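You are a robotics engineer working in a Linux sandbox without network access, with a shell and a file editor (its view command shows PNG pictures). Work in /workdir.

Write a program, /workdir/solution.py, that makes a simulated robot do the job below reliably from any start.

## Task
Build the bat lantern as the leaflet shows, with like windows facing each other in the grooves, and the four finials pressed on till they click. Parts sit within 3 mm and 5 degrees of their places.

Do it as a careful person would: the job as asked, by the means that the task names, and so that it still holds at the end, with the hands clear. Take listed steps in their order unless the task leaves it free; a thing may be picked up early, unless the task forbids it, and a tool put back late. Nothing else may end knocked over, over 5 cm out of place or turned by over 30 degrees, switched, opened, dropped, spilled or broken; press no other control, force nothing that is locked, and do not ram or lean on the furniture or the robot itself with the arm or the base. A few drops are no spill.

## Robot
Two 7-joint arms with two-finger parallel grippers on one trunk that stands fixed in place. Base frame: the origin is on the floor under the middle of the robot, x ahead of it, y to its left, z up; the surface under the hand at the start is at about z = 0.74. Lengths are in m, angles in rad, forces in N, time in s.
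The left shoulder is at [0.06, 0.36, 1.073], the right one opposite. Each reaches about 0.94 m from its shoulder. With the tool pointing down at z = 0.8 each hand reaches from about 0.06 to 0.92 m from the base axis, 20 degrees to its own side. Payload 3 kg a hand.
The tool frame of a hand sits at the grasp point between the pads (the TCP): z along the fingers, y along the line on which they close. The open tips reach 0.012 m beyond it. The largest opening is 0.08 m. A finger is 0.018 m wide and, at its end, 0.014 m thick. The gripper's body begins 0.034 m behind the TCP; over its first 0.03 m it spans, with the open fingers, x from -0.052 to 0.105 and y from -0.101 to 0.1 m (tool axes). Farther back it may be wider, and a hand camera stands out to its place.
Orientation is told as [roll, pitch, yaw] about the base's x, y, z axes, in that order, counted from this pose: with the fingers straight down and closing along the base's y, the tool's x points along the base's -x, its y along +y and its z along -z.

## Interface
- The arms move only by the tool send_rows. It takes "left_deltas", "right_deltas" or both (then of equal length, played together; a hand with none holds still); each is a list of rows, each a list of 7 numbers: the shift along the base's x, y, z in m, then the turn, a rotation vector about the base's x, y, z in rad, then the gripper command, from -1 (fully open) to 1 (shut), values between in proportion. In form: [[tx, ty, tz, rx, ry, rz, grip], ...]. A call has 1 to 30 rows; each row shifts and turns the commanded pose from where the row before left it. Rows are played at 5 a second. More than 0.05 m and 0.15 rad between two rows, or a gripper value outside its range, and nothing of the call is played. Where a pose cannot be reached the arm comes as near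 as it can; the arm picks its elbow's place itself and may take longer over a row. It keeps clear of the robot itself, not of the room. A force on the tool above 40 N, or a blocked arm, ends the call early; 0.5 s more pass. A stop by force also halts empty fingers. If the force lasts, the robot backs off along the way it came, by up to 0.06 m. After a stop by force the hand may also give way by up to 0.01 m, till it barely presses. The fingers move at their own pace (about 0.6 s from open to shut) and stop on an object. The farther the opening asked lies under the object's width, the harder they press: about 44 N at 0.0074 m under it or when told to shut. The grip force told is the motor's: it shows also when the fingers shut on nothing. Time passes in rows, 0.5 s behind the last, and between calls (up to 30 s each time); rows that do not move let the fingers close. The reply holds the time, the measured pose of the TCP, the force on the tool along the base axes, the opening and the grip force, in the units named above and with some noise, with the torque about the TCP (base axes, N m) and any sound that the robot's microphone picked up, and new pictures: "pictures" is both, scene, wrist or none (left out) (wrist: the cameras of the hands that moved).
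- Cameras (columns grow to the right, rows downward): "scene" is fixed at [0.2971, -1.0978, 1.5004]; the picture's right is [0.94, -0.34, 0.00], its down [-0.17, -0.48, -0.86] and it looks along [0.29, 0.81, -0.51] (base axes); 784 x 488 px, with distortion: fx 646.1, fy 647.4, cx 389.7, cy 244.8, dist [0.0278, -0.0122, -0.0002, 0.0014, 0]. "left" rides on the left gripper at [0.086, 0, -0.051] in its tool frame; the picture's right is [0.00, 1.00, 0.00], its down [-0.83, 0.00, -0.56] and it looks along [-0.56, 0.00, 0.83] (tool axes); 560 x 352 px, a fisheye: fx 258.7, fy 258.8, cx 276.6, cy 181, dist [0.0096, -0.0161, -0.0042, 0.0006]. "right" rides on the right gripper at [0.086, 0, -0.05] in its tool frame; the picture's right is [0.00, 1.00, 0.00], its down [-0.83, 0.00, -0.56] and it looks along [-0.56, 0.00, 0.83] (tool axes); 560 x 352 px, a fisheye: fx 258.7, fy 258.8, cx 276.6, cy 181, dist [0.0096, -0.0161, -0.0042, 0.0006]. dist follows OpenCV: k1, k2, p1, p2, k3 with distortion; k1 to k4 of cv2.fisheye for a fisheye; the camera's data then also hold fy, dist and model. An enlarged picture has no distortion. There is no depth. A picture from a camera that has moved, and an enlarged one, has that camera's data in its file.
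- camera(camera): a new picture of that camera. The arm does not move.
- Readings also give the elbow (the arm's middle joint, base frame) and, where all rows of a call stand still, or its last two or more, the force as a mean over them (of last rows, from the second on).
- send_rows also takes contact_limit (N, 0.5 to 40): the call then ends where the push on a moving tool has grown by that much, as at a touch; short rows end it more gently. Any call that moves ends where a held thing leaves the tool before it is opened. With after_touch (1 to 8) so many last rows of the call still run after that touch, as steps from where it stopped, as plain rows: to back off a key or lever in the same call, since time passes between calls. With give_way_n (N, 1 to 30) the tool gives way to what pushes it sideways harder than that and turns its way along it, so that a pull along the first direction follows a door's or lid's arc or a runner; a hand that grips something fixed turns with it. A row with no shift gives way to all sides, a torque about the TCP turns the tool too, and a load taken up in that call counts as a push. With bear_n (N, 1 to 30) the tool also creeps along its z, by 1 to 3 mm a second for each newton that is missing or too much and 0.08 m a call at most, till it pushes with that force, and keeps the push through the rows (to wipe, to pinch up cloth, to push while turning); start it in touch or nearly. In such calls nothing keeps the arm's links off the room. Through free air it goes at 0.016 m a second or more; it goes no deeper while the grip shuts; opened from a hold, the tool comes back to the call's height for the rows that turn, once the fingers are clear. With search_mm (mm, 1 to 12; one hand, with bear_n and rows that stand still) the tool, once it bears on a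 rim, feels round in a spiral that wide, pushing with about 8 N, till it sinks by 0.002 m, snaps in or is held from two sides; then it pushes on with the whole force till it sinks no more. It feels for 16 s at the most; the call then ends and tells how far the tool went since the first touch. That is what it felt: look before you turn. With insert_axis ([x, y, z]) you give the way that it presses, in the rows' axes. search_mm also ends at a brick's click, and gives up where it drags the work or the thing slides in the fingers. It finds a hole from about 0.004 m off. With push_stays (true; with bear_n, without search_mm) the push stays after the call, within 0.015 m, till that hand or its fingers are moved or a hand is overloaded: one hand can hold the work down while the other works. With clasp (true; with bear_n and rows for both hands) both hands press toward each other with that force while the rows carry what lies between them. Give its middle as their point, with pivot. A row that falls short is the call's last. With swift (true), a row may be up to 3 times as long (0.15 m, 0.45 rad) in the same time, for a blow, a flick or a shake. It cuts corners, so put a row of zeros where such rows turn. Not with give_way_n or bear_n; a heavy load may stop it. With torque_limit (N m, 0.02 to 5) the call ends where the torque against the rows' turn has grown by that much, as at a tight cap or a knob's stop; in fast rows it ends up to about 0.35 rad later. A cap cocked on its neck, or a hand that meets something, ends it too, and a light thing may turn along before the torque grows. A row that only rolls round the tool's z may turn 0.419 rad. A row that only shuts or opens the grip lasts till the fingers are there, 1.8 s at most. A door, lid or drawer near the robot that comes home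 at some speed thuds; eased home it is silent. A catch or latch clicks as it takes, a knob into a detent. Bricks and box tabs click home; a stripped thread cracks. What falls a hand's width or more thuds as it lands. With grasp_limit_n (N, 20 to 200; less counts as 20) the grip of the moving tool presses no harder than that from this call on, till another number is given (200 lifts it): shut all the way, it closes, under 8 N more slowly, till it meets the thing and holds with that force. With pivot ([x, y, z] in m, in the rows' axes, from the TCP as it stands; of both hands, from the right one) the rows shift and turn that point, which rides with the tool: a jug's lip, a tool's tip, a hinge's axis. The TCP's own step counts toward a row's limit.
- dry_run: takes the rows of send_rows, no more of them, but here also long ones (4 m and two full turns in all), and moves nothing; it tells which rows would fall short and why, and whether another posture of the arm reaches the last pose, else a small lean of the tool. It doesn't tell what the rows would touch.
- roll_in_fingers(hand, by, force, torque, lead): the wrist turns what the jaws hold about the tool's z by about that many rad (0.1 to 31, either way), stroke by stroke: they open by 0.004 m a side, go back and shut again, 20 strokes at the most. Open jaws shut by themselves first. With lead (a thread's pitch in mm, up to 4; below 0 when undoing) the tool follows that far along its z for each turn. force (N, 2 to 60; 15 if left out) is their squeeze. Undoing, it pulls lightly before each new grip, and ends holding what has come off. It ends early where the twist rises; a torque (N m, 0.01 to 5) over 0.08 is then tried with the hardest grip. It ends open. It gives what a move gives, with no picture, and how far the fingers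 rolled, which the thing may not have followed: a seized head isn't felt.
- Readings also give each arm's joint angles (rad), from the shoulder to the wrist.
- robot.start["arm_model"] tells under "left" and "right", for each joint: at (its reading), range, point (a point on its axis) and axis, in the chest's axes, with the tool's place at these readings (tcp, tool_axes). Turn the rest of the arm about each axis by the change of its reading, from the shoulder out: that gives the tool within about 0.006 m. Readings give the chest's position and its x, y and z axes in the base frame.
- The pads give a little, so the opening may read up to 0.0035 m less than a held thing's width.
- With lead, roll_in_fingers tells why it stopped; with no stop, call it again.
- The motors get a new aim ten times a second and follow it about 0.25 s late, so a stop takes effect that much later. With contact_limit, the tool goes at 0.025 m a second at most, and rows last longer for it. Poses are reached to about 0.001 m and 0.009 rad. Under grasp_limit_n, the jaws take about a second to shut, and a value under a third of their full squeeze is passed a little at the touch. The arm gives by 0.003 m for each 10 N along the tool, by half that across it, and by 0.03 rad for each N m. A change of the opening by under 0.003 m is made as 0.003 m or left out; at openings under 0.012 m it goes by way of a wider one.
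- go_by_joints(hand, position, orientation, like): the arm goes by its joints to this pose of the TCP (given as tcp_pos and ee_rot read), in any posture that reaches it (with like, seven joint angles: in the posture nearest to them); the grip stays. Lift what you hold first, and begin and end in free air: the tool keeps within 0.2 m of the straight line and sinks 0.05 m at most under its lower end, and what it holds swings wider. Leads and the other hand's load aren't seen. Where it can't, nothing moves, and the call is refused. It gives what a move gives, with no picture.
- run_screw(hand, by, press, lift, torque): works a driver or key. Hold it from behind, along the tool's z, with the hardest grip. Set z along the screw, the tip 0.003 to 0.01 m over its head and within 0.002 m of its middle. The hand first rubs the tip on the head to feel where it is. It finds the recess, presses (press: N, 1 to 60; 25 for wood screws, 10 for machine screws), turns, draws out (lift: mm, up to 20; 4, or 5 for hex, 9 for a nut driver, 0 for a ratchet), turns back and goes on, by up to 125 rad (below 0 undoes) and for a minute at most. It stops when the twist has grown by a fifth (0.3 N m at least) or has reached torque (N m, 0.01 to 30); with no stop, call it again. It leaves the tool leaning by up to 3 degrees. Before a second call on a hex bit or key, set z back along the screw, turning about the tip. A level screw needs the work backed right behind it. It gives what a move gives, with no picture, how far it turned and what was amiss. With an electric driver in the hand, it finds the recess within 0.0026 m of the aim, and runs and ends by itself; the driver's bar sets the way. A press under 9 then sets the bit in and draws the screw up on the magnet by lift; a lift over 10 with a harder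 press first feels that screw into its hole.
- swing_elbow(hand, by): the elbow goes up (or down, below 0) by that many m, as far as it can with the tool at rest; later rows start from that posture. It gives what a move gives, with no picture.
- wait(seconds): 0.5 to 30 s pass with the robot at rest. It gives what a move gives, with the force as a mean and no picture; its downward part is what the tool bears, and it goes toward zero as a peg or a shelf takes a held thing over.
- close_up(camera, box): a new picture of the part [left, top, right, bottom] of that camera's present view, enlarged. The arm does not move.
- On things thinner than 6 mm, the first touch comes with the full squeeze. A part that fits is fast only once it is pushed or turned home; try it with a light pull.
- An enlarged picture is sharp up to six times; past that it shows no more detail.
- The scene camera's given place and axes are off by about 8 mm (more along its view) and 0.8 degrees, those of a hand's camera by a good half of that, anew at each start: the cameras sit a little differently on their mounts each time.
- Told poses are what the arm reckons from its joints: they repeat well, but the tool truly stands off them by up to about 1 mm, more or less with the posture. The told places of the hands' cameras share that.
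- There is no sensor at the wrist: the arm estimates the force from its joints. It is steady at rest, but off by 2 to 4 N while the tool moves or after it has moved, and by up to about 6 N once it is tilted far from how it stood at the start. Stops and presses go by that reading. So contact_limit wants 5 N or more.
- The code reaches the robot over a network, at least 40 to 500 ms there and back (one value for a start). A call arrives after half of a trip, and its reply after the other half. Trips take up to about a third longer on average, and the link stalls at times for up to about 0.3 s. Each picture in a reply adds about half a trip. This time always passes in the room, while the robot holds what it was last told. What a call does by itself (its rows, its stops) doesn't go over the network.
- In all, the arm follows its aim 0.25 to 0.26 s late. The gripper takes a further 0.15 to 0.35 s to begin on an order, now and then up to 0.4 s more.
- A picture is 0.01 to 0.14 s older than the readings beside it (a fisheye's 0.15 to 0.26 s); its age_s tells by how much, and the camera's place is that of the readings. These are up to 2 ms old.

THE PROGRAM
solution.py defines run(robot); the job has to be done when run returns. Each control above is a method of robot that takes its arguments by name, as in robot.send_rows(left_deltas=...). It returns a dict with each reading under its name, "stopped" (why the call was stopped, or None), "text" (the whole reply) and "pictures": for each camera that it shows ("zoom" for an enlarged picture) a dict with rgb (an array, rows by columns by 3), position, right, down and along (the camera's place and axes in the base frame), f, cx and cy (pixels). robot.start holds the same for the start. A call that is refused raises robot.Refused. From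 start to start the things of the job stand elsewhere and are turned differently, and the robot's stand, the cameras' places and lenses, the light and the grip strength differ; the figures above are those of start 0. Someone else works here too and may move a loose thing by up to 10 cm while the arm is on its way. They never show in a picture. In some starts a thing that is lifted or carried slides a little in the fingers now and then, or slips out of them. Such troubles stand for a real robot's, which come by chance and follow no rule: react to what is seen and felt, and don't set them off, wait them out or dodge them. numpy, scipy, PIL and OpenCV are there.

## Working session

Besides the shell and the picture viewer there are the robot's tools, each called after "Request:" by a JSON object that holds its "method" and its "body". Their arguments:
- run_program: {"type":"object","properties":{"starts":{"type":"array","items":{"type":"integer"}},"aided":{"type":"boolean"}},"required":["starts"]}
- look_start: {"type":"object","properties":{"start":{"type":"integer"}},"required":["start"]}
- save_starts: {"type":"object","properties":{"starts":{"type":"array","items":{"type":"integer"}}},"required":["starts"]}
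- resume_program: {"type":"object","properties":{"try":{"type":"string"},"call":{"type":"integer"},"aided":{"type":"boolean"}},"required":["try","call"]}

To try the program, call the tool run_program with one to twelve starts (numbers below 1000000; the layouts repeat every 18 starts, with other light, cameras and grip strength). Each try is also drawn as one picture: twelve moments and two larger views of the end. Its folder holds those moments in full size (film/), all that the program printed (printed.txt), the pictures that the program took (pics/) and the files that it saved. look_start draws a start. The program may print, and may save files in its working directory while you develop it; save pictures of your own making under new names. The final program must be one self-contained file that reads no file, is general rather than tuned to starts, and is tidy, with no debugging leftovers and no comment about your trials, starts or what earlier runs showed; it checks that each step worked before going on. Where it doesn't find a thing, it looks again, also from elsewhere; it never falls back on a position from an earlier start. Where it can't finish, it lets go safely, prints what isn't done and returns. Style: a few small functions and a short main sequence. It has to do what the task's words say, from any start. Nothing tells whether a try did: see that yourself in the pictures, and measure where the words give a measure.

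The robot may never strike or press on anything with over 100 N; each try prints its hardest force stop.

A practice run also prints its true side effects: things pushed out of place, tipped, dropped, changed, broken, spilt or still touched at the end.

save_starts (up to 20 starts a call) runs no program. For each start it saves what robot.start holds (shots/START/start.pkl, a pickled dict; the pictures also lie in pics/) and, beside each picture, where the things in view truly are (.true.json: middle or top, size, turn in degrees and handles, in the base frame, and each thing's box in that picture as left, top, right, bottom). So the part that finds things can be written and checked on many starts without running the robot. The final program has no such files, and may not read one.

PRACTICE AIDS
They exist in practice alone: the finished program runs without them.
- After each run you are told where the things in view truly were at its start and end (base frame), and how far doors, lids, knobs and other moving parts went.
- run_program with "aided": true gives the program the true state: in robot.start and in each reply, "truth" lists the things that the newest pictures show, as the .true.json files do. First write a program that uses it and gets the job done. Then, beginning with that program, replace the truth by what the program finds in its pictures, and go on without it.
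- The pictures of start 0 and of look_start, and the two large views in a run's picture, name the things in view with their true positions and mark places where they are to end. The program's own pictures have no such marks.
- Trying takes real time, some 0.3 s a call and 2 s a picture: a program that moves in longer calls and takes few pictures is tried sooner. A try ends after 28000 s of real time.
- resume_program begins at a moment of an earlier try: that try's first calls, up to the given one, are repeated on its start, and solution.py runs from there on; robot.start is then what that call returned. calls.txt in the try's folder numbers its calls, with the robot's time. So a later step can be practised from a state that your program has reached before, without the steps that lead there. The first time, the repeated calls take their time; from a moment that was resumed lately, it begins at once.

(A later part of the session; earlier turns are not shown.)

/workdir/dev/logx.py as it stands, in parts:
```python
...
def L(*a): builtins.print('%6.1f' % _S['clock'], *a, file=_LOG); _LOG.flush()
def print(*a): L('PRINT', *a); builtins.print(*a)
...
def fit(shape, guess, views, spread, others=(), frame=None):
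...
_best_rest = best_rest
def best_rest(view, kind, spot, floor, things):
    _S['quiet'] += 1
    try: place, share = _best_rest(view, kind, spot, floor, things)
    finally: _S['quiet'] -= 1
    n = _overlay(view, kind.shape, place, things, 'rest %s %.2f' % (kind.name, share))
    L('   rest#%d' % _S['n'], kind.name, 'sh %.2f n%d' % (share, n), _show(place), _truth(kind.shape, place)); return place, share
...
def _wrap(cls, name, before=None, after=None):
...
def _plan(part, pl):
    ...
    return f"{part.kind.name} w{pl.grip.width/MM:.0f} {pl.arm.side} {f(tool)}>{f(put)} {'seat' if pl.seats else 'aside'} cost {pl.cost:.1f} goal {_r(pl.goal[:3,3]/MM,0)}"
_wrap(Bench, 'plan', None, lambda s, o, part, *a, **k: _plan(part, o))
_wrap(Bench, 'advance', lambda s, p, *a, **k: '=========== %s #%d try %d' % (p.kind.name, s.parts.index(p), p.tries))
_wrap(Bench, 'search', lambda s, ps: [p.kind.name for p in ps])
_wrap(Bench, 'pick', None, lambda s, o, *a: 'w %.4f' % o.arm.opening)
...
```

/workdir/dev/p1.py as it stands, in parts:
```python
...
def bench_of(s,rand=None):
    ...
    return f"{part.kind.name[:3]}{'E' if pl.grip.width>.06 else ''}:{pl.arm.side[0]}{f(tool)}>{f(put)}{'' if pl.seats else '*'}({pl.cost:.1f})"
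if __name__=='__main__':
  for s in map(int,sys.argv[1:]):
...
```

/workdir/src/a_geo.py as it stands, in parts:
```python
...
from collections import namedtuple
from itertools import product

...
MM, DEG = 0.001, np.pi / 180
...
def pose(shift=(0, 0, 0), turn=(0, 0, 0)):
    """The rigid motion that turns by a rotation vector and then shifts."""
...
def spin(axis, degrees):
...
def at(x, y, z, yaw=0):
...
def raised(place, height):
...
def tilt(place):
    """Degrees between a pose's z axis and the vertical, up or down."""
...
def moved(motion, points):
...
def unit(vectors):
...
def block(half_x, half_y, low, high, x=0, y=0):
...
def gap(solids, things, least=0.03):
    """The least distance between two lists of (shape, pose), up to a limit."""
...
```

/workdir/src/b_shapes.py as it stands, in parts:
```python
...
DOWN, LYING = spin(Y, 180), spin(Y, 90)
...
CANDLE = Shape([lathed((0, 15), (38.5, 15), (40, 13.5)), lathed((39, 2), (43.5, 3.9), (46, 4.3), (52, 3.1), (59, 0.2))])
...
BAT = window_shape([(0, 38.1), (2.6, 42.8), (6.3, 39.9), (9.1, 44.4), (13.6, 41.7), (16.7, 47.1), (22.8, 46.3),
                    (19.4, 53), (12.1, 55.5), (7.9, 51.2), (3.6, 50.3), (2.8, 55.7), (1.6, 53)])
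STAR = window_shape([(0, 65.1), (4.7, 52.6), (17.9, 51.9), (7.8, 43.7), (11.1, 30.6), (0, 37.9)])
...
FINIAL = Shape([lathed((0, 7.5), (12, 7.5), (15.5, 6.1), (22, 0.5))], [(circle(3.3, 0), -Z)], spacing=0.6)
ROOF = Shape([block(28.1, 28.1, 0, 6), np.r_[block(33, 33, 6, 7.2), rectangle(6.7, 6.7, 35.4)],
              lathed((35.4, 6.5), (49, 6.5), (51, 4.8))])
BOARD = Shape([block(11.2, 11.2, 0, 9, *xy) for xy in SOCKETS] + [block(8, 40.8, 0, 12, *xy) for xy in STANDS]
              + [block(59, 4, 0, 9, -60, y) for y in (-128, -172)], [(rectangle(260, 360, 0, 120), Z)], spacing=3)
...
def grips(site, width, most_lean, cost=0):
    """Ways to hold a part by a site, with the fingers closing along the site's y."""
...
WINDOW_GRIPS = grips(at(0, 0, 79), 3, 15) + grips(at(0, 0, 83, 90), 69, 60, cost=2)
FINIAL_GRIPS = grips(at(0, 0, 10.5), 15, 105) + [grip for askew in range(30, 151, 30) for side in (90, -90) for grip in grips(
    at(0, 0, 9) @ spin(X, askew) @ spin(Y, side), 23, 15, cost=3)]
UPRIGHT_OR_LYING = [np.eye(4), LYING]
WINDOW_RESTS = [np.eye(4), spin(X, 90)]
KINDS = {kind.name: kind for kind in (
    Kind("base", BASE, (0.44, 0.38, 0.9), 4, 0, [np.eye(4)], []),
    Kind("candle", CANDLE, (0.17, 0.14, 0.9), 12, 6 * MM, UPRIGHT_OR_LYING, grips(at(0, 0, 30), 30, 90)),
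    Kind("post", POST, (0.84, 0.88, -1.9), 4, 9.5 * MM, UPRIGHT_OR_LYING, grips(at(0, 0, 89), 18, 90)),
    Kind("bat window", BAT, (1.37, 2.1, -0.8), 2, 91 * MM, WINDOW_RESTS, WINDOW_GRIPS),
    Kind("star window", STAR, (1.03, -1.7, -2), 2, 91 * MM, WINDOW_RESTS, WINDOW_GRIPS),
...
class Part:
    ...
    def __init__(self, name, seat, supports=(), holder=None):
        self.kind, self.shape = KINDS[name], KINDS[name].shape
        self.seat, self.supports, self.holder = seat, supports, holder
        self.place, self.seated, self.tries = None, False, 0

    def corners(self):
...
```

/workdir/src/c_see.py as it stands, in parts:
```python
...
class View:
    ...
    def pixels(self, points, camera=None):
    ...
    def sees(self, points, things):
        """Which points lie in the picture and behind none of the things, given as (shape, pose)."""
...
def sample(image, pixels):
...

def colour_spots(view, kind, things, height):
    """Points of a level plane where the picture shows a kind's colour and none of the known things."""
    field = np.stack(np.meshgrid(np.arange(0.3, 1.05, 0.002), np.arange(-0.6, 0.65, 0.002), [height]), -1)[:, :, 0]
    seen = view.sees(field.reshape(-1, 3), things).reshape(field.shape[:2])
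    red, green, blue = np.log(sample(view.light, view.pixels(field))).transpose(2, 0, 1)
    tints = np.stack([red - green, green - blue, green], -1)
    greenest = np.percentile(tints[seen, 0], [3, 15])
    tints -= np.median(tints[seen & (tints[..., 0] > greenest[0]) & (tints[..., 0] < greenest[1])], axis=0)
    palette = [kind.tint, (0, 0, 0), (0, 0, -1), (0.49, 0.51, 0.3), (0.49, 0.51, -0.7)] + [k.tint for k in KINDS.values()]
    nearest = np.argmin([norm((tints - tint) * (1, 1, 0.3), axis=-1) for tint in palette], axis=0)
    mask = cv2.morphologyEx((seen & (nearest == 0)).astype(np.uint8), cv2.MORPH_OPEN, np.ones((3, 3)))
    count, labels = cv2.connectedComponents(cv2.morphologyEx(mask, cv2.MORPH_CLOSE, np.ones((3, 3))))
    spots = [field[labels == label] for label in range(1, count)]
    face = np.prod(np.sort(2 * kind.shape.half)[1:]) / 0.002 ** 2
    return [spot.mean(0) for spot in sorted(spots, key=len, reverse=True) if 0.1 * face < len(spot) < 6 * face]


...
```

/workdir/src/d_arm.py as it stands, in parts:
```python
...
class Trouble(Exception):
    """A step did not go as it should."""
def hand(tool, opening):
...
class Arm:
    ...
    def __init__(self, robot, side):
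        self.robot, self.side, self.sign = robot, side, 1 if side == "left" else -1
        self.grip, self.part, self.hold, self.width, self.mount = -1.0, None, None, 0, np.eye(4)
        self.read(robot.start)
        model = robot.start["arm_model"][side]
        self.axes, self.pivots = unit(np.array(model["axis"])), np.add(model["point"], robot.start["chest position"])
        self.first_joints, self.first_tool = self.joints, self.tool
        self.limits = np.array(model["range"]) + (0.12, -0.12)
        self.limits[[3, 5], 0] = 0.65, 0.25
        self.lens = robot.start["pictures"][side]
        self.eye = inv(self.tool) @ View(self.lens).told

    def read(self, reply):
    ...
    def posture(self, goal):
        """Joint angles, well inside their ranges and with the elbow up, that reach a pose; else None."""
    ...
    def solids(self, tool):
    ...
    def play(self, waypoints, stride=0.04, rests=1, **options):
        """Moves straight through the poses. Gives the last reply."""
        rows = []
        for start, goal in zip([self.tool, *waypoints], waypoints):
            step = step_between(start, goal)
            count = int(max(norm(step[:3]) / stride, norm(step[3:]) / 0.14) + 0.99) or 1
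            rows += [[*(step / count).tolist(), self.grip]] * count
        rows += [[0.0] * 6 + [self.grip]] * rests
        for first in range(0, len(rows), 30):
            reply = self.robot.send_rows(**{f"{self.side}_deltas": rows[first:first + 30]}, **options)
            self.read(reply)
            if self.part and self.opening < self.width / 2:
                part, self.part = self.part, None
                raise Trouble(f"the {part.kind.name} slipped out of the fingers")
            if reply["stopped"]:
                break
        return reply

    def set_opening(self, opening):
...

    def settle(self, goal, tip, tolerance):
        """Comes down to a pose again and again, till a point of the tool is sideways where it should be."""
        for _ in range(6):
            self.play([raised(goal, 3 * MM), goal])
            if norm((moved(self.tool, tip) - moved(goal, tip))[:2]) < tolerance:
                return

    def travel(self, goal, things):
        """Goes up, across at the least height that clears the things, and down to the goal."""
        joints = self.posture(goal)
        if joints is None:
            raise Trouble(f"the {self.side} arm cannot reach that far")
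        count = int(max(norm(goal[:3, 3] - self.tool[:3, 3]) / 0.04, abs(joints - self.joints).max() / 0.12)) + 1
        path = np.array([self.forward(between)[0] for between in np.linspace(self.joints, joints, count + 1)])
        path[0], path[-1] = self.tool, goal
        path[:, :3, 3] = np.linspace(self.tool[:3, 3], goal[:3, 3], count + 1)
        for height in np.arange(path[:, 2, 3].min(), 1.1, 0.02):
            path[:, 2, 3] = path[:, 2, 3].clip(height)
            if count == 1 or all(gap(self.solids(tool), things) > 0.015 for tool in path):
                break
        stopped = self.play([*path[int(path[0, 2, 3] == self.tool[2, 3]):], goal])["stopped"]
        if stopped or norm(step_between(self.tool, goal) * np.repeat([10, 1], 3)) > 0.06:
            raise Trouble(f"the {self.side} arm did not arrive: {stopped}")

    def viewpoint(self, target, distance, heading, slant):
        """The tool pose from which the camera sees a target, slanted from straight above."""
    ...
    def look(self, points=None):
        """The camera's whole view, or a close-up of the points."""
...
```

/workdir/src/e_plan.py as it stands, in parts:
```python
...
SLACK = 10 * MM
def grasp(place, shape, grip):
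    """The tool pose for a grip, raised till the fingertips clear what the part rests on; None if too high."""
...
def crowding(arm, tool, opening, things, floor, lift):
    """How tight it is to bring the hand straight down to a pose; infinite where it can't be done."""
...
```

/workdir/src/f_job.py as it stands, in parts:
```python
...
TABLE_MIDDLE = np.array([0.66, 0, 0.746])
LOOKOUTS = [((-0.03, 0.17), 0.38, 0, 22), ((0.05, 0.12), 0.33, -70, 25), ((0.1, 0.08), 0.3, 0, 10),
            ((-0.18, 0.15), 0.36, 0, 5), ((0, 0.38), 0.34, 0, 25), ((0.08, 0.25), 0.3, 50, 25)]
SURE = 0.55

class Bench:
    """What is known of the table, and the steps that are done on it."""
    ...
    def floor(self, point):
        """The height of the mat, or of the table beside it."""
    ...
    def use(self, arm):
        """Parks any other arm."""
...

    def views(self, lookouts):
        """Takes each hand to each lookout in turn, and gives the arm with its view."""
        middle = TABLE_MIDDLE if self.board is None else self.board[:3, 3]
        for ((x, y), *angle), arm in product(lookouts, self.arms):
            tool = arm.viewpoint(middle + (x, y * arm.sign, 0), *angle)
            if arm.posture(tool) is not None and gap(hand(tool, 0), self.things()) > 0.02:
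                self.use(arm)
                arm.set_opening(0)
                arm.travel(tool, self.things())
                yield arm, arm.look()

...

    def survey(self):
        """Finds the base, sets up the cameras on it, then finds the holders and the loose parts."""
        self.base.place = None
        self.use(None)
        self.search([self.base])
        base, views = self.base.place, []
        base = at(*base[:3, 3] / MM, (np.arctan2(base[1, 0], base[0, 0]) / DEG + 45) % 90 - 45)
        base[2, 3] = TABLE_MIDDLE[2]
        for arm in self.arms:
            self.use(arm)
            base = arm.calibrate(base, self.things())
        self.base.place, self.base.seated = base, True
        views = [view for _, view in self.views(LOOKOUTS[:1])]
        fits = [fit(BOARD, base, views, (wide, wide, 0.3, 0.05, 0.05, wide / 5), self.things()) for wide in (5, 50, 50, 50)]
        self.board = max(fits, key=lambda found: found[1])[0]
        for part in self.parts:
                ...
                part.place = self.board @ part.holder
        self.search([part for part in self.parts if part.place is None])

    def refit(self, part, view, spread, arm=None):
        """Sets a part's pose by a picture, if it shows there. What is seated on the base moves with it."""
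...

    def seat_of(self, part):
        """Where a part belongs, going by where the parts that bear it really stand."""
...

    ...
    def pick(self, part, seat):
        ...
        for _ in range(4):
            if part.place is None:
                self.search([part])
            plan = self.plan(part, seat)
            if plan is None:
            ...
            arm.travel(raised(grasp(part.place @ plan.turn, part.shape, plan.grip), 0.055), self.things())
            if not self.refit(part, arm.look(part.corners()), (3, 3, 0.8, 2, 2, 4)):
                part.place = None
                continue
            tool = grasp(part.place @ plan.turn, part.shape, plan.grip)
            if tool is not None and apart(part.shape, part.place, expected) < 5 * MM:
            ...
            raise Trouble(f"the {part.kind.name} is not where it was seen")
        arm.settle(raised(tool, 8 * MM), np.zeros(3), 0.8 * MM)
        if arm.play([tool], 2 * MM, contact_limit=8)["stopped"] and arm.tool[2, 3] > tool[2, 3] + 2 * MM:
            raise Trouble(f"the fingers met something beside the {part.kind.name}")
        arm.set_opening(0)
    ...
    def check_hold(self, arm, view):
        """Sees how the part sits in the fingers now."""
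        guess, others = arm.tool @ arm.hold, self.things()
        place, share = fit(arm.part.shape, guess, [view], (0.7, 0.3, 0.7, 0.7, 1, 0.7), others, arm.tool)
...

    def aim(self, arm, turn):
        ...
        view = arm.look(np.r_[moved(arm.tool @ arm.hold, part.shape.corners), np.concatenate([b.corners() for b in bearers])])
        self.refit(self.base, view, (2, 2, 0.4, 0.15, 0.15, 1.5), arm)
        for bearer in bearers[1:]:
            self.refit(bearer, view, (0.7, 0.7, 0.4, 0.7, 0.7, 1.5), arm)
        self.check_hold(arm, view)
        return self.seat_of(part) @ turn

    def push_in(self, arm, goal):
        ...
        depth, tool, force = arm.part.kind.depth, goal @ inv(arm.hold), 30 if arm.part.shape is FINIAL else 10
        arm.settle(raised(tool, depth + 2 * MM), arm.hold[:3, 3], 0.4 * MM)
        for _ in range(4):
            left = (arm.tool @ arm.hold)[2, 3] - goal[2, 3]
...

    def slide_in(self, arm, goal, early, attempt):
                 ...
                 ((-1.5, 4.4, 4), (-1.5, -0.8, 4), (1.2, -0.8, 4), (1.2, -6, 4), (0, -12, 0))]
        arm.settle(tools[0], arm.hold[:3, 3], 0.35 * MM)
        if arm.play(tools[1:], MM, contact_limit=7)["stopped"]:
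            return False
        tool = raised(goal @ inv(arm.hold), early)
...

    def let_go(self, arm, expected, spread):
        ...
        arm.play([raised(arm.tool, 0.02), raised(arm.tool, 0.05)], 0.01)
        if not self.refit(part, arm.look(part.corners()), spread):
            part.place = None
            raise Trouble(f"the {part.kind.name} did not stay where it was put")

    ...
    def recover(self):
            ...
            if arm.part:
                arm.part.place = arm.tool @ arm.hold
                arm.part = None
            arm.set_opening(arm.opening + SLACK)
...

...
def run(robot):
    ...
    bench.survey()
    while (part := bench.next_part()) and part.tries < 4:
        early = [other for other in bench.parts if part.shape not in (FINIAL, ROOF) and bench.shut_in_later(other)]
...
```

View /workdir/pics/m.png

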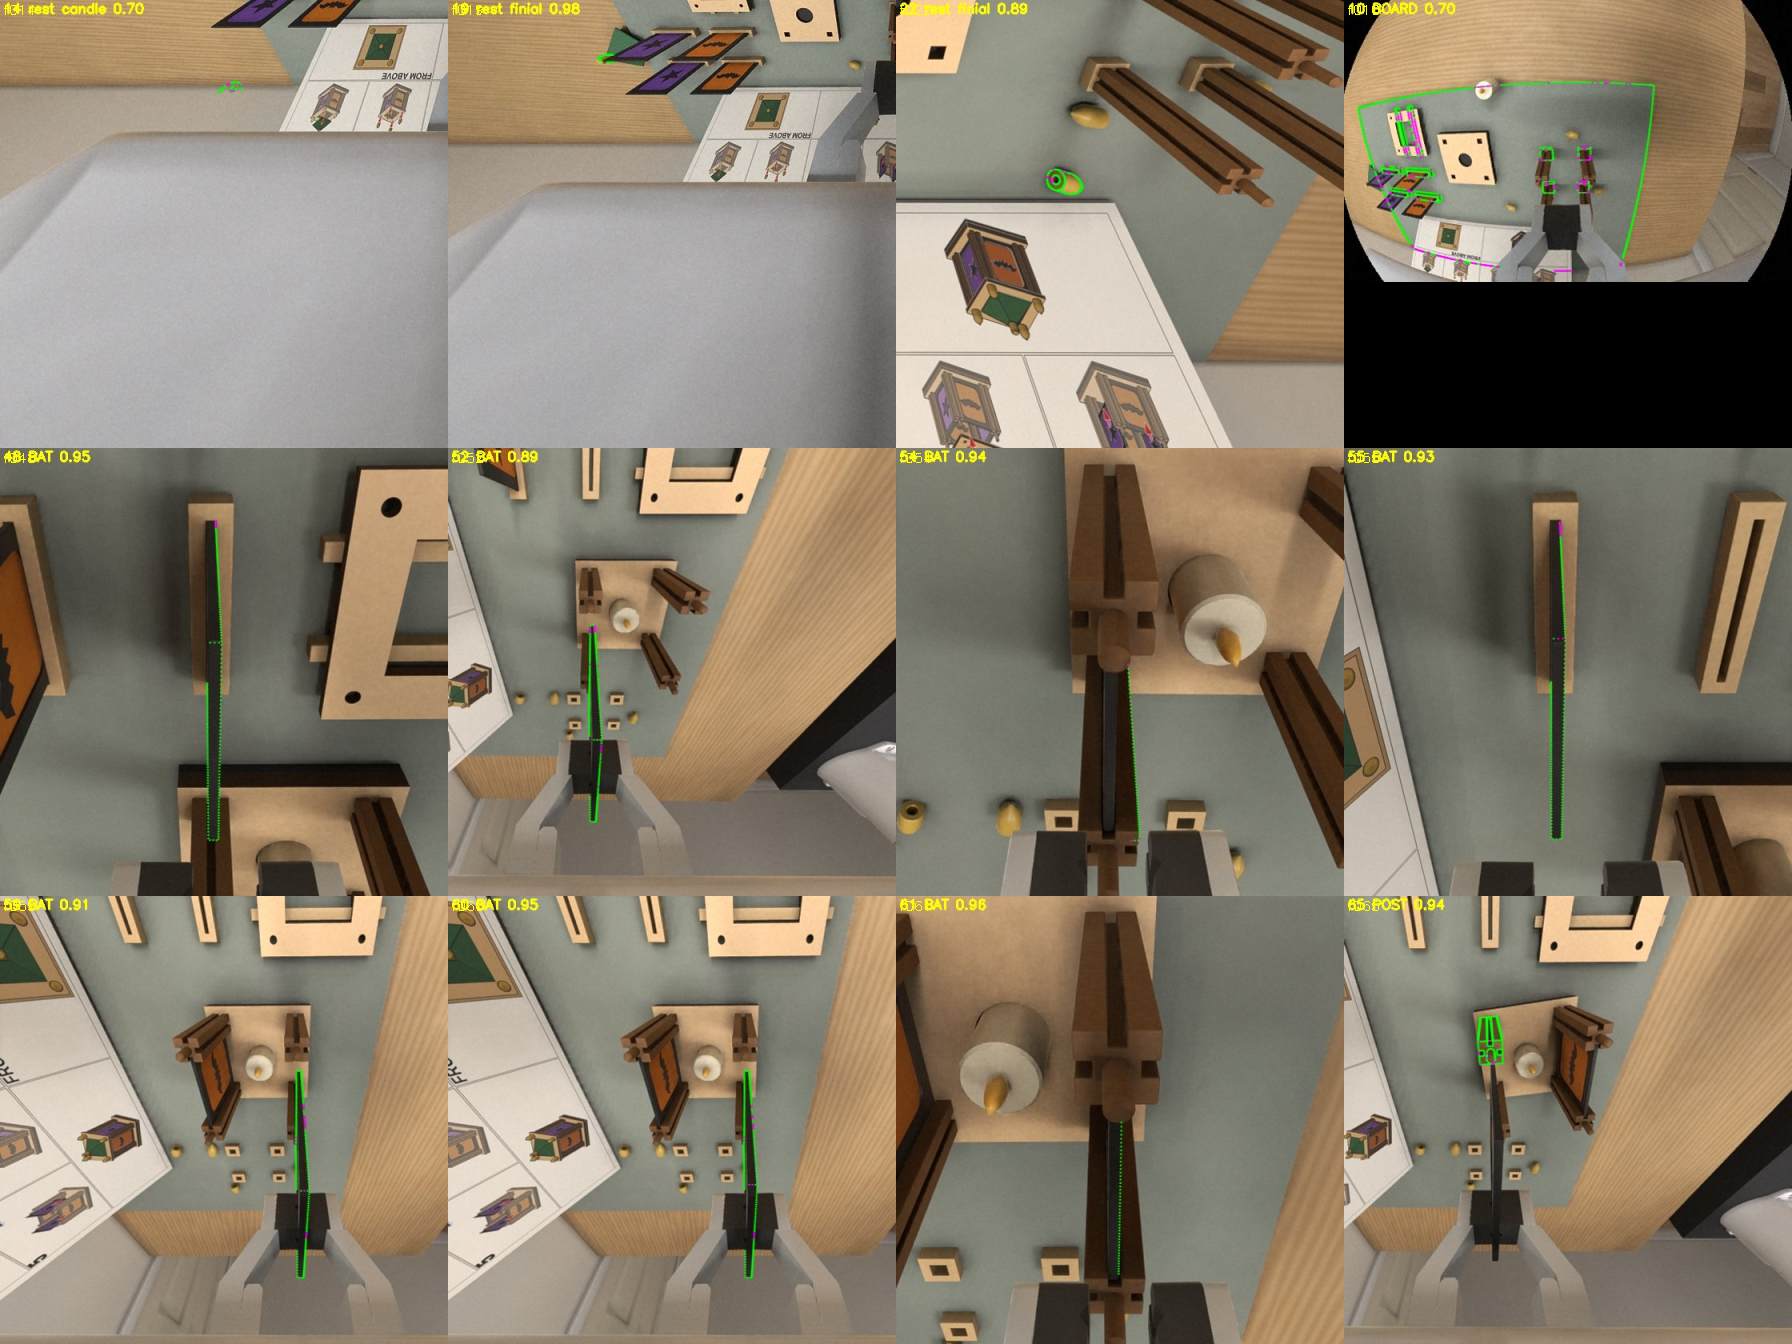

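```bash
cd /workdir; cat > dev/p2.py <<'E'
s=open('/workdir/dev/p1.py').read(); exec(s[:s.index("if __name__")])
b=bench_of(0); p=[p for p in b.parts if p.shape is FINIAL][1]
p.place=pose([0.8196,0.1287,0.7535])@spin(Z,71.8)@LYING
things=b.things(p)
for grip,yaw in product(p.kind.grips,(0,180)):
    tool=grasp(p.place@spin(Z,yaw),p.shape,grip)
    if tool is None or tool[2,2]>-0.6 or abs(tool[2,1])>0.45: continue
    op=grip.width+SLACK
    g=[round(gap(hand(tool,op),[t])*1000,1) for t in things[:2]+[(p.shape,p.place)]]+[round(gap(hand(tool,op),things[2:])*1000,1)]
    print('%4d/%3d'%(np.arctan2(-tool[1,0],-tool[0,0])/DEG,np.copysign(tilt(tool),tool[2,0])),grip.width,g,[a.posture(tool) is not None for a in b.arms],round(crowding(b.arms[0],tool,op,things+[(p.shape,p.place)],0.746,0.055),1))
E
python3 dev/p2.py
```

```text
  71/-14 0.015 [np.float64(29.1), np.float64(-46.1), np.float64(5.0), np.float64(-17.4)] [True, False] inf
  71/  0 0.015 [np.float64(30.0), np.float64(-48.8), np.float64(5.0), np.float64(-9.3)] [True, False] inf
  71/ 14 0.015 [np.float64(29.1), np.float64(-47.4), np.float64(5.0), np.float64(2.3)] [False, False] inf
  71/ 29 0.015 [np.float64(21.1), np.float64(-48.5), np.float64(5.0), np.float64(2.3)] [False, False] inf
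  71/ 45 0.015 [np.float64(12.5), np.float64(-47.2), np.float64(5.0), np.float64(2.2)] [False, False] inf
-108/-45 0.015 [np.float64(12.5), np.float64(-47.2), np.float64(5.0), np.float64(2.2)] [False, False] inf
-108/-30 0.015 [np.float64(21.1), np.float64(-48.5), np.float64(5.0), np.float64(2.3)] [False, False] inf
-108/-14 0.015 [np.float64(29.1), np.float64(-47.4), np.float64(5.0), np.float64(2.3)] [False, False] inf
-108/  0 0.015 [np.float64(30.0), np.float64(-48.8), np.float64(5.0), np.float64(-9.3)] [True, False] inf
-108/ 14 0.015 [np.float64(29.1), np.float64(-46.1), np.float64(5.0), np.float64(-17.4)] [True, False] inf
 -78/-14 0.023 [np.float64(30.0), np.float64(-39.9), np.float64(5.5), np.float64(-14.8)] [True, False] inf
 -78/  0 0.023 [np.float64(30.0), np.float64(-49.0), np.float64(5.5), np.float64(-13.4)] [True, False] inf
 -78/ 14 0.023 [np.float64(30.0), np.float64(-52.4), np.float64(5.2), np.float64(-9.4)] [False, False] inf
  41/-14 0.023 [np.float64(29.2), np.float64(-26.1), np.float64(5.2), np.float64(2.3)] [True, False] inf
  41/  0 0.023 [np.float64(30.0), np.float64(-36.4), np.float64(5.5), np.float64(2.7)] [True, False] inf
  41/ 14 0.023 [np.float64(30.0), np.float64(-45.9), np.float64(4.9), np.float64(7.9)] [False, False] inf
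 -48/-14 0.023 [np.float64(26.8), np.float64(-13.5), np.float64(5.0), np.float64(-5.4)] [True, False] inf
 -48/  0 0.023 [np.float64(30.0), np.float64(-25.2), np.float64(4.7), np.float64(1.4)] [True, False] inf
 -48/ 14 0.023 [np.float64(30.0), np.float64(-30.3), np.float64(4.2), np.float64(15.4)] [False, False] inf
  11/-14 0.023 [np.float64(23.4), np.float64(1.8), np.float64(4.2), np.float64(-14.2)] [True, False] inf
  11/  0 0.023 [np.float64(30.0), np.float64(-5.9), np.float64(5.0), np.float64(-10.1)] [True, False] inf
  11/ 14 0.023 [np.float64(30.0), np.float64(-21.1), np.float64(4.4), np.float64(2.4)] [False, False] inf
 -18/-14 0.023 [np.float64(23.5), np.float64(-0.8), np.float64(3.5), np.float64(-0.8)] [True, False] inf
 -18/  0 0.023 [np.float64(30.0), np.float64(-6.3), np.float64(3.5), np.float64(-0.8)] [True, False] inf
 -18/ 14 0.023 [np.float64(30.0), np.float64(-21.2), np.float64(3.5), np.float64(2.4)] [False, False] inf
 -18/-14 0.023 [np.float64(23.5), np.float64(-0.8), np.float64(3.5), np.float64(-0.8)] [True, False] inf
 -18/  0 0.023 [np.float64(30.0), np.float64(-6.3), np.float64(3.5), np.float64(-0.8)] [True, False] inf
 -18/ 14 0.023 [np.float64(30.0), np.float64(-21.2), np.float64(3.5), np.float64(2.4)] [False, False] inf
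  11/-14 0.023 [np.float64(23.4), np.float64(1.8), np.float64(4.2), np.float64(-14.2)] [True, False] inf
  11/  0 0.023 [np.float64(30.0), np.float64(-5.9), np.float64(5.0), np.float64(-10.1)] [True, False] inf
  11/ 14 0.023 [np.float64(30.0), np.float64(-21.1), np.float64(4.4), np.float64(2.4)] [False, False] inf
 -48/-14 0.023 [np.float64(26.8), np.float64(-13.5), np.float64(5.0), np.float64(-5.4)] [True, False] inf
 -48/  0 0.023 [np.float64(30.0), np.float64(-25.2), np.float64(4.7), np.float64(1.4)] [True, False] inf
 -48/ 14 0.023 [np.float64(30.0), np.float64(-30.3), np.float64(4.2), np.float64(15.4)] [False, False] inf
  41/-14 0.023 [np.float64(29.2), np.float64(-26.1), np.float64(5.2), np.float64(2.3)] [True, False] inf
  41/  0 0.023 [np.float64(30.0), np.float64(-36.4), np.float64(5.5), np.float64(2.7)] [True, False] inf
  41/ 14 0.023 [np.float64(30.0), np.float64(-45.9), np.float64(4.9), np.float64(7.9)] [False, False] inf
 -78/-14 0.023 [np.float64(30.0), np.float64(-39.9), np.float64(5.5), np.float64(-14.8)] [True, False] inf
 -78/  0 0.023 [np.float64(30.0), np.float64(-49.0), np.float64(5.5), np.float64(-13.4)] [True, False] inf
 -78/ 14 0.023 [np.float64(30.0), np.float64(-52.4), np.float64(5.2), np.float64(-9.4)] [False, False] inf
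```

```bash
cd /workdir; cat > dev/ed.py <<'E'
def sub(f,a,b):
    f='/workdir/src/'+f if '/' not in f else f
    s=open(f).read(); assert s.count(a)==1,(f,a,s.count(a)); open(f,'w').write(s.replace(a,b))
def between(f,a,b,new):
    f='/workdir/src/'+f if '/' not in f else f
    s=open(f).read(); assert s.count(a)==1,(f,a,s.count(a)); i=s.index(a); j=s.index(b,i+1) if b else len(s); open(f,'w').write(s[:i]+new+s[j:])
E
python3 - <<'E'
exec(open('/workdir/dev/ed.py').read())
between('b_shapes.py','FINIAL_GRIPS = ','UPRIGHT_OR_LYING =','''FINIAL_GRIPS = grips(at(0, 0, 10.5), 15, 105) + [grip for askew in range(0, 360, 15) if askew % 180 for grip in
                                                 grips(at(0, 0, 9) @ spin(X, askew) @ LYING, 23, 30, cost=3)]
''')
between('c_see.py','def colour_spots','def best_rest','''def fit_near_or_far(shape, guess, views, near, far, others, frame=None):
    """Fits with a small spread, and with a large one where that matches clearly better."""
    fits = [fit(shape, guess, views, near, others, frame)]
    fits += [fit(shape, guess, views, far, others, frame) for _ in range(2) if fits[0][1] < 0.85]
    best = max(fits, key=lambda found: found[1])
    return best if best[1] > fits[0][1] + 0.08 else fits[0]


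def tints(view, points):
    """The colours at points, as logarithms of red over green, green over blue, and green."""
    red, green, blue = np.moveaxis(np.log(sample(view.light, view.pixels(points))), -1, 0)
    return np.stack([red - green, green - blue, green], -1)


def table_field(view, things, height):
    """A grid of points over the table, and which of them the camera sees well."""
    field = np.stack(np.meshgrid(np.arange(0.3, 1.05, 0.002), np.arange(-0.6, 0.65, 0.002), [height]), -1)[:, :, 0]
    rays = unit(field - view.camera[:3, 3])
    seen = view.sees(field.reshape(-1, 3), things).reshape(field.shape[:2])
    return field, seen & (rays[..., 2] < -0.55) & (rays @ view.camera[:3, 2] > 0.65)


def mat_tint(view, height):
    """The mat's colour in this camera: it is the least red of the large areas."""
    field, seen = table_field(view, [], height)
    colours = tints(view, field)[seen]
    low, high = np.percentile(colours[:, 0], [4, 16])
    return np.median(colours[(colours[:, 0] > low) & (colours[:, 0] < high)], axis=0)


def coloured(view, kind, points, mat):
    """Which points show a kind's colour rather than that of the mat, the wood or another kind."""
    palette = [kind.tint, (0, 0, 0), (0, 0, -1), (0.49, 0.51, 0.3), (0.49, 0.51, -0.7)] + [k.tint for k in KINDS.values()]
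    colours = tints(view, points) - mat
    return np.argmin([norm((colours - tint) * (1, 1, 0.3), axis=-1) for tint in palette], axis=0) == 0


def colour_spots(view, kind, things, height, mat):
    """Points of a level plane where the picture shows a kind's colour and none of the known things."""
    field, seen = table_field(view, things, height)
    mask = (seen & coloured(view, kind, field, mat)).astype(np.uint8)
    for operation in (cv2.MORPH_OPEN, cv2.MORPH_CLOSE):
        mask = cv2.morphologyEx(mask, operation, np.ones((3, 3)))
    count, labels = cv2.connectedComponents(mask)
    spots = [field[labels == label] for label in range(1, count)]
    face = np.prod(np.sort(2 * kind.shape.half)[1:]) / 0.002 ** 2
    return [spot.mean(0) for spot in sorted(spots, key=len, reverse=True) if 0.1 * face < len(spot) < 6 * face]


''')
sub('d_arm.py','''        self.grip, self.part, self.hold, self.width, self.mount = -1.0, None, None, 0, np.eye(4)
''','''        self.grip, self.part, self.hold, self.width = -1.0, None, None, 0
        self.mount, self.mat = np.eye(4), None
''')
between('d_arm.py','    def settle','    def travel','''    def settle(self, goal, tip, tolerance):
        """Comes down to a pose again and again, till a point of the tool is sideways where it should be."""
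        for _ in range(4):
            if self.play([raised(goal, 3 * MM), goal], 4 * MM, contact_limit=10)["stopped"]:
                return False
            if norm((moved(self.tool, tip) - moved(goal, tip))[:2]) < tolerance:
                break
        return True

''')
between('f_job.py','LOOKOUTS = ','SURE = ','''LOOKOUTS = [((-0.03, 0.17), 0.38, 0, 22), ((0.05, 0.12), 0.33, -70, 25), ((0.1, 0.08), 0.3, 0, 10),
            ((-0.18, 0.15), 0.36, 0, 5), ((0, 0.38), 0.34, 0, 25), ((0.08, 0.25), 0.3, 50, 25)]
''')
between('f_job.py','    def views','    def survey','''    def views(self, near=None):
        """Takes the hands to one lookout after another, first to some that face a given point."""
        middle = TABLE_MIDDLE if self.board is None else self.board[:3, 3]
        arms = sorted(self.arms, key=lambda arm: arm not in self.working)
        tools = [(arm, arm.viewpoint(near * (1, 1, 0) + middle * Z, 0.3, heading, 22))
                 for arm in arms for heading in (0, -80) if near is not None]
        tools += [(arm, arm.viewpoint(middle + (x, y * arm.sign, 0), *angle)) for (x, y), *angle in LOOKOUTS for arm in arms]
        for arm, tool in tools:
            if arm.posture(tool) is not None and gap(hand(tool, 0), self.things()) > 0.02:
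                self.use(arm)
                arm.set_opening(0)
                arm.travel(tool, self.things())
                view = arm.look()
                arm.mat = mat_tint(view, middle[2]) if arm.mat is None else arm.mat
                yield arm, view

    def recognise(self, arm, kind, spot):
        """The pose of a part of this kind at a spot of its colour, or None if a close look shows none."""
        view = arm.look(spot + block(1, 1, -1, 1) * kind.shape.radius)
        place, share = best_rest(view, kind, spot, self.floor(spot), self.things())
        inside = moved(place, 0.75 * kind.shape.cloud + 0.25 * kind.shape.middle)
        shown = coloured(view, kind, inside[None], arm.mat)[0] & view.sees(inside, self.things())
        fits = share > SURE + 0.1 and shown.mean() > 0.25 and gap([(kind.shape, place)], self.things()) > -3 * MM
        return place if fits else None

    def search(self, parts, near=None):
        """Finds parts by their colour and shape, from as many lookouts as it takes."""
        for arm, view in self.views(near):
            for kind in KINDS.values():
                missing = [part for part in parts if part.kind is kind and part.place is None]
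                spots = colour_spots(view, kind, self.things(), TABLE_MIDDLE[2] + 0.008, arm.mat) if missing else []
                for spot in spots[:7]:
                    if missing[-1].place is None:
                        next(part for part in missing if part.place is None).place = self.recognise(arm, kind, spot)
            if all(part.place is not None for part in parts):
                return
        raise Trouble("not found: " + ", ".join(part.kind.name for part in parts if part.place is None))

''')
between('f_job.py','        views = [view for _, view in self.views','        fits = [fit(BOARD','''        views = [view for _, view in islice(self.views(), 2)]
''')
sub('a_geo.py','import product','import islice, product')
sub('f_job.py','''        base, views = self.base.place, []
''','''        base = self.base.place
''')
sub('f_job.py','''        self.search([part for part in self.parts if part.place is None])
''','''        for shapes in ((CANDLE, ROOF), (FINIAL,)):
            self.search([part for part in self.parts if part.shape in shapes])
''')
between('f_job.py','    def refit','    def seat_of','''    def refit(self, part, views, spread, held=()):
        """Sets a part's pose by pictures, if it shows in them. What is seated on the base moves with it."""
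        wide = np.maximum(spread, (8, 8, 0, 0, 0, 6) if part is self.base else spread)
        place, share = fit_near_or_far(part.shape, part.place, views, spread, wide, self.things(part) + list(held))
        if share > SURE:
            motion = place @ inv(part.place)
            for other in self.parts:
                if other is part or part is self.base and other.seated:
                    other.place = motion @ other.place
        return share > SURE

    def look_around(self, arm, part, angles):
        """Close-ups of a part, with the hand turned about it by each angle that is free."""
        views, start, pivot = [], arm.tool, pose(moved(part.place, part.shape.middle))
        for angle in angles:
            tool = pivot @ spin(Z, angle) @ inv(pivot) @ start
            joints = arm.posture(tool)
            if angle == 0 or joints is not None and abs(joints[6] - arm.joints[6]) < 2 and gap(arm.solids(tool), self.things()) > 0.005:
                if angle:
                    arm.travel(tool, [])
                views.append(arm.look(part.corners()))
        return views

''')
sub('f_job.py','''            if part.place is None:
                self.search([part])
            plan = self.plan''','''            if part.place is None:
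                self.search([part], part.last_seen)
            plan = self.plan''')
sub('f_job.py','''            if not self.refit(part, arm.look(part.corners()), (3, 3, 0.8, 2, 2, 4)):
                part.place = None
''','''            if not self.refit(part, [arm.look(part.corners())], (3, 3, 0.8, 2, 2, 4)):
                part.lose()
''')
sub('f_job.py','''        arm.settle(raised(tool, 8 * MM), np.zeros(3), 0.8 * MM)
        if arm.play([tool], 2 * MM, contact_limit=8)["stopped"] and arm.tool[2, 3] > tool[2, 3] + 2 * MM:
''','''        if arm.settle(raised(tool, 8 * MM), np.zeros(3), 0.8 * MM):
            arm.play([tool], 2 * MM, contact_limit=8)
        if arm.tool[2, 3] > tool[2, 3] + 2.5 * MM:
''')
sub('f_job.py','''        part.place = None
        arm.play([raised(arm.tool, 0.02)], 5 * MM)
''','''        part.lose()
        arm.play([raised(arm.tool, 0.02)], 5 * MM)
''')
between('f_job.py','        guess, others = arm.tool @ arm.hold','    def aim','''        place, _ = fit_near_or_far(arm.part.shape, arm.tool @ arm.hold, [view], (0.7, 0.3, 0.7, 0.7, 1, 0.7),
                                   (4, 0.5, 4, 1, 6, 1), self.things(), arm.tool)
        arm.hold = inv(arm.tool) @ place

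''')
sub('f_job.py','''        self.refit(self.base, view, (2, 2, 0.4, 0.15, 0.15, 1.5), arm)
        for bearer in bearers[1:]:
            self.refit(bearer, view, (0.7, 0.7, 0.4, 0.7, 0.7, 1.5), arm)
''','''        for bearer in bearers:
            spread = (2, 2, 0.4, 0.15, 0.15, 1.5) if bearer is self.base else (0.7, 0.7, 0.4, 0.7, 0.7, 1.5)
            self.refit(bearer, [view], spread, arm.solids(arm.tool)[3:])
''')
sub('f_job.py','''        arm.settle(raised(tool, depth + 2 * MM), arm.hold[:3, 3], 0.4 * MM)
''','''        if not arm.settle(raised(tool, depth + 2 * MM), arm.hold[:3, 3], 0.4 * MM):
            return False
''')
sub('f_job.py','''        arm.settle(tools[0], arm.hold[:3, 3], 0.35 * MM)
        if arm.play(tools[1:], MM, contact_limit=7)["stopped"]:
''','''        if not arm.settle(tools[0], arm.hold[:3, 3], 0.5 * MM) or arm.play(tools[1:], MM, contact_limit=7)["stopped"]:
''')
sub('f_job.py','''        if not self.refit(part, arm.look(part.corners()), spread):
            part.place = None
''','''        if not self.refit(part, self.look_around(arm, part, (-40, 40) if part.shape in (BAT, STAR) else (0,)), spread):
            part.lose()
''')
sub('f_job.py','''                arm.part.place = arm.tool @ arm.hold
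''','''                arm.part.last_seen = arm.tool[:3, 3]
''')
sub('d_arm.py','''                part, self.part = self.part, None
''','''                part, self.part = self.part, None
                part.last_seen = self.tool[:3, 3]
''')
sub('b_shapes.py','''        self.place, self.seated, self.tries = None, False, 0
''','''        self.place, self.last_seen, self.seated, self.tries = None, None, False, 0

    def lose(self):
        self.place, self.last_seen = None, self.place[:3, 3]
''')
sub('f_job.py','part.tries < 4','part.tries < 5')
sub('f_job.py','''        self.base.place = None
''','')
sub('f_job.py','''            return self.slide''','') if 0 else None
s=open('/workdir/dev/logx.py').read()
s=s.replace("lambda s, ps: [p.kind","lambda s, ps, *a: [p.kind")
s=s.replace("_wrap(Bench, 'plan', None, lambda s, o, part, *a, **k: _plan(part, o))","""_bplan = Bench.plan
def _logged_plan(self, part, seat=True, things=None):
    o = _bplan(self, part, seat, things)
    if traceback.extract_stack()[-2].name != 'shut_in_later': L('  -> plan', _plan(part, o))
    return o
Bench.plan = _logged_plan""")
open('/workdir/dev/logx.py','w').write(s)
E
dev/mk.sh dev/logx.py; python3 dev/p1.py 4 11
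```

```text
1098 solution.py
4 50.3 c p p p p b b s s t fin:l-7/-14>120/-14*(26.5) fin:l-99/0>-120/0*(25.1) fin:l-65/0>-29/0*(24.8) fin:l-72/0>0/0*(21.8) fin:l0/45>-90/-29*(13.0) fin:l180/-30>0/44*(13.3) fin:r180/-30>90/44*(13.1) fin:l0/45>-90/-29*(13.0) f f f f r
11 61.3 fin:l56/0>180/0*(23.5) fin:r171/30>-30/29*(31.2) c p p p p b b s s t fin:l-89/0>0/0*(22.5) fin:r27/-30>119/44*(13.7) fin:l0/45>-90/-29*(13.0) fin:l180/-30>0/44*(13.6) fin:r0/45>90/-29*(14.3) f f f fin:r29/15>147/14(6.4) r
```

Request:
{"method": "run_program", "body": {"starts": [0,1,5,7], "aided": true}}

```text
start 0: the program ran to its end; ended at 969 s after 433 calls; force stops 0; side effects: none; picture: runs/012_start0/film.png
truly, at the start (base frame, m): lantern base middle [0.66, -0.03, 0.754], turned -90.0 degrees; pillar candle middle [0.524, 0.041, 0.775], turned -52.0 degrees; grooved post middle [0.65, 0.205, 0.804], turned -90.0 degrees; bat window middle [0.7, -0.18, 0.791], turned -90.0 degrees; grooved post middle [0.65, 0.135, 0.804], turned -90.0 degrees; bat window middle [0.77, -0.18, 0.791], turned -90.0 degrees; grooved post middle [0.725, 0.205, 0.804], turned -90.0 degrees; star window middle [0.7, -0.29, 0.791], turned -90.0 degrees; grooved post middle [0.725, 0.135, 0.804], turned -90.0 degrees; star window middle [0.77, -0.29, 0.791], turned -90.0 degrees; top frame middle [0.6, -0.18, 0.758], turned -90.0 degrees; lantern roof middle [0.735, -0.401, 0.77], turned -38.0 degrees; finial middle [0.736, 0.24, 0.753], turned 7.0 degrees; finial middle [0.78, 0.047, 0.753], turned -26.0 degrees; finial middle [0.758, 0.131, 0.753], turned -10.0 degrees; finial middle [0.614, 0.181, 0.753], turned -15.0 degrees
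truly, at the end (base frame, m): lantern base middle [0.66, -0.03, 0.754], turned -90.0 degrees; pillar candle middle [0.659, -0.03, 0.785], turned -55.0 degrees; grooved post middle [0.62, -0.07, 0.811], turned -90.0 degrees; bat window middle [0.7, -0.03, 0.807], turned -90.0 degrees; grooved post middle [0.7, -0.07, 0.811], turned -90.0 degrees; bat window middle [0.62, -0.03, 0.807], turned -90.0 degrees; grooved post middle [0.62, 0.01, 0.811], turned -90.0 degrees; star window middle [0.7, -0.29, 0.791], turned -90.0 degrees; grooved post middle [0.7, 0.01, 0.811], turned 180.0 degrees; star window middle [0.77, -0.29, 0.791], turned -90.0 degrees; top frame middle [0.6, -0.18, 0.758], turned -90.0 degrees; lantern roof middle [0.735, -0.401, 0.77], turned -38.0 degrees; finial middle [0.736, 0.24, 0.753], turned 7.0 degrees; finial middle [0.78, 0.047, 0.753], turned -26.0 degrees; finial middle [0.758, 0.131, 0.753], turned -10.0 degrees; finial middle [0.614, 0.181, 0.753], turned -15.0 degrees
the bat window did not stay where it was put
not found: bat window
not found: bat window
not found: bat window
not found: bat window
Not done: bat window, star window, star window, top frame, finial, finial, finial, finial, roof

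start 1: the program ran to its end; ended at 1670 s after 758 calls; force stops 0; side effects: none; picture: runs/012_start1/film.png
truly, at the start (base frame, m): lantern base middle [0.66, -0.08, 0.754], turned -90.0 degrees; pillar candle middle [0.683, 0.043, 0.775], turned 108.0 degrees; grooved post middle [0.65, 0.155, 0.804], turned -90.0 degrees; bat window middle [0.699, -0.23, 0.791], turned -90.0 degrees; grooved post middle [0.65, 0.085, 0.804], turned -90.0 degrees; bat window middle [0.769, -0.23, 0.791], turned -90.0 degrees; grooved post middle [0.725, 0.155, 0.804], turned -90.0 degrees; star window middle [0.699, -0.34, 0.791], turned -90.0 degrees; grooved post middle [0.725, 0.085, 0.804], turned -90.0 degrees; star window middle [0.769, -0.34, 0.791], turned -90.0 degrees; top frame middle [0.6, -0.23, 0.758], turned -90.0 degrees; lantern roof middle [0.526, -0.382, 0.771], turned -5.0 degrees; finial middle [0.705, 0.24, 0.753], turned 38.0 degrees; finial middle [0.648, 0.221, 0.753], turned -49.0 degrees; finial middle [0.505, -0.094, 0.747], turned 125.0 degrees; finial middle [0.776, -0.122, 0.753], turned -59.0 degrees
truly, at the end (base frame, m): lantern base middle [0.659, -0.077, 0.754], turned -90.0 degrees; pillar candle middle [0.659, -0.077, 0.785], turned 124.0 degrees; grooved post middle [0.619, -0.117, 0.811], turned -88.0 degrees; bat window middle [0.699, -0.077, 0.807], turned -89.0 degrees; grooved post middle [0.699, -0.117, 0.811], turned -90.0 degrees; bat window middle [0.619, -0.077, 0.807], turned -90.0 degrees; grooved post middle [0.619, -0.037, 0.811], turned -90.0 degrees; star window middle [0.7, -0.34, 0.791], turned -90.0 degrees; grooved post middle [0.698, -0.037, 0.811], turned -180.0 degrees;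 star window middle [0.77, -0.34, 0.791], turned -90.0 degrees; top frame middle [0.6, -0.23, 0.758], turned -90.0 degrees; lantern roof middle [0.526, -0.382, 0.771], turned -5.0 degrees; finial middle [0.707, 0.241, 0.753], turned 34.0 degrees; finial middle [0.649, 0.219, 0.753], turned -53.0 degrees; finial middle [0.505, -0.094, 0.747], turned 125.0 degrees; finial middle [0.777, -0.123, 0.753], turned -55.0 degrees
the bat window does not go in
the bat window did not stay where it was put
not found: bat window
not found: bat window
not found: bat window
not found: bat window
not found: bat window
not found: bat window
not found: bat window
not found: bat window
Not done: bat window, bat window, star window, star window, top frame, finial, finial, finial, finial, roof

start 5: the program ran to its end; ended at 845 s after 434 calls; force stops 0; side effects: none; picture: runs/012_start5/film.png
truly, at the start (base frame, m): lantern base middle [0.696, 0.019, 0.754], turned -90.0 degrees; pillar candle middle [0.603, 0.396, 0.772], turned 5.0 degrees; grooved post middle [0.686, 0.254, 0.804], turned -90.0 degrees; bat window middle [0.736, -0.131, 0.791], turned -90.0 degrees; grooved post middle [0.686, 0.184, 0.804], turned -90.0 degrees; bat window middle [0.807, -0.131, 0.791], turned -90.0 degrees; grooved post middle [0.761, 0.254, 0.804], turned -90.0 degrees; star window middle [0.736, -0.241, 0.791], turned -90.0 degrees; grooved post middle [0.761, 0.184, 0.804], turned -90.0 degrees; star window middle [0.807, -0.241, 0.791], turned -90.0 degrees; top frame middle [0.637, -0.132, 0.758], turned -90.0 degrees; lantern roof middle [0.64, -0.333, 0.771], turned -54.0 degrees; finial middle [0.797, 0.171, 0.753], turned -49.0 degrees; finial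 middle [0.603, 0.27, 0.753], turned 61.0 degrees; finial middle [0.792, 0.26, 0.753], turned -59.0 degrees; finial middle [0.669, 0.358, 0.753], turned -7.0 degrees
truly, at the end (base frame, m): lantern base middle [0.696, 0.018, 0.754], turned -90.0 degrees; pillar candle middle [0.696, 0.018, 0.785], turned 70.0 degrees; grooved post middle [0.656, -0.022, 0.811], turned -90.0 degrees; bat window middle [0.736, -0.131, 0.791], turned -90.0 degrees; grooved post middle [0.736, -0.022, 0.811], turned -90.0 degrees; bat window middle [0.807, -0.131, 0.791], turned -90.0 degrees; grooved post middle [0.691, 0.086, 0.768], turned -90.0 degrees; star window middle [0.736, -0.241, 0.791], turned -90.0 degrees; grooved post middle [0.736, 0.058, 0.811], turned -180.0 degrees; star window middle [0.807, -0.241, 0.791], turned -90.0 degrees; top frame middle [0.637, -0.132, 0.758], turned -90.0 degrees; lantern roof middle [0.64, -0.333, 0.771], turned -54.0 degrees; finial middle [0.797, 0.171, 0.753], turned -49.0 degrees; finial middle [0.603, 0.27, 0.753], turned 61.0 degrees; finial middle [0.792, 0.26, 0.753], turned -59.0 degrees; finial middle [0.669, 0.358, 0.753], turned -7.0 degrees
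the post slipped out of the fingers
not found: post
not found: post
not found: post
not found: post
Not done: post, bat window, bat window, star window, star window, top frame, finial, finial, finial, finial, roof

start 7: the program ran to its end; ended at 964 s after 468 calls; force stops 0; side effects: none; picture: runs/012_start7/film.png
truly, at the start (base frame, m): lantern base middle [0.654, -0.01, 0.754], turned -87.0 degrees; pillar candle middle [0.651, 0.101, 0.775], turned -6.0 degrees; grooved post middle [0.633, 0.224, 0.804], turned -87.0 degrees; bat window middle [0.702, -0.158, 0.791], turned -87.0 degrees; grooved post middle [0.636, 0.154, 0.804], turned -87.0 degrees; bat window middle [0.772, -0.154, 0.791], turned -87.0 degrees; grooved post middle [0.708, 0.228, 0.804], turned -87.0 degrees; star window middle [0.707, -0.268, 0.791], turned -87.0 degrees; grooved post middle [0.711, 0.158, 0.804], turned -87.0 degrees; star window middle [0.775, -0.264, 0.791], turned -87.0 degrees; top frame middle [0.601, -0.163, 0.758], turned -87.0 degrees; lantern roof middle [0.671, -0.374, 0.771], turned -126.0 degrees; finial middle [0.687, 0.272, 0.753], turned 72.0 degrees; finial middle [0.735, 0.085, 0.753], turned -1.0 degrees; finial middle [0.672, 0.324, 0.753], turned -45.0 degrees; finial middle [0.764, 0.309, 0.753], turned 13.0 degrees
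truly, at the end (base frame, m): lantern base middle [0.653, -0.007, 0.754], turned -89.0 degrees; pillar candle middle [0.653, -0.007, 0.785], turned -45.0 degrees; grooved post middle [0.615, -0.112, 0.77], turned -87.0 degrees; bat window middle [0.693, -0.007, 0.807], turned -90.0 degrees; grooved post middle [0.694, -0.046, 0.811], turned -88.0 degrees; bat window middle [0.612, -0.03, 0.814], turned -90.0 degrees; grooved post middle [0.613, 0.036, 0.811], turned -90.0 degrees; star window middle [0.708, -0.267, 0.791], turned -87.0 degrees; grooved post middle [0.693, 0.033, 0.811], turned -180.0 degrees; star window middle [0.775, -0.264, 0.791], turned -87.0 degrees; top frame middle [0.601, -0.163, 0.758], turned -87.0 degrees; lantern roof middle [0.671, -0.374, 0.771], turned -126.0 degrees; finial middle [0.687, 0.273, 0.753], turned 72.0 degrees; finial middle [0.735, 0.085, 0.753], turned -1.0 degrees; finial middle [0.672, 0.324, 0.753], turned -45.0 degrees; finial middle [0.764, 0.309, 0.753], turned 13.0 degrees
the bat window did not stay where it was put
not found: bat window
not found: bat window
not found: bat window
not found: bat window
Not done: bat window, star window, star window, top frame, finial, finial, finial, finial, roof
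```

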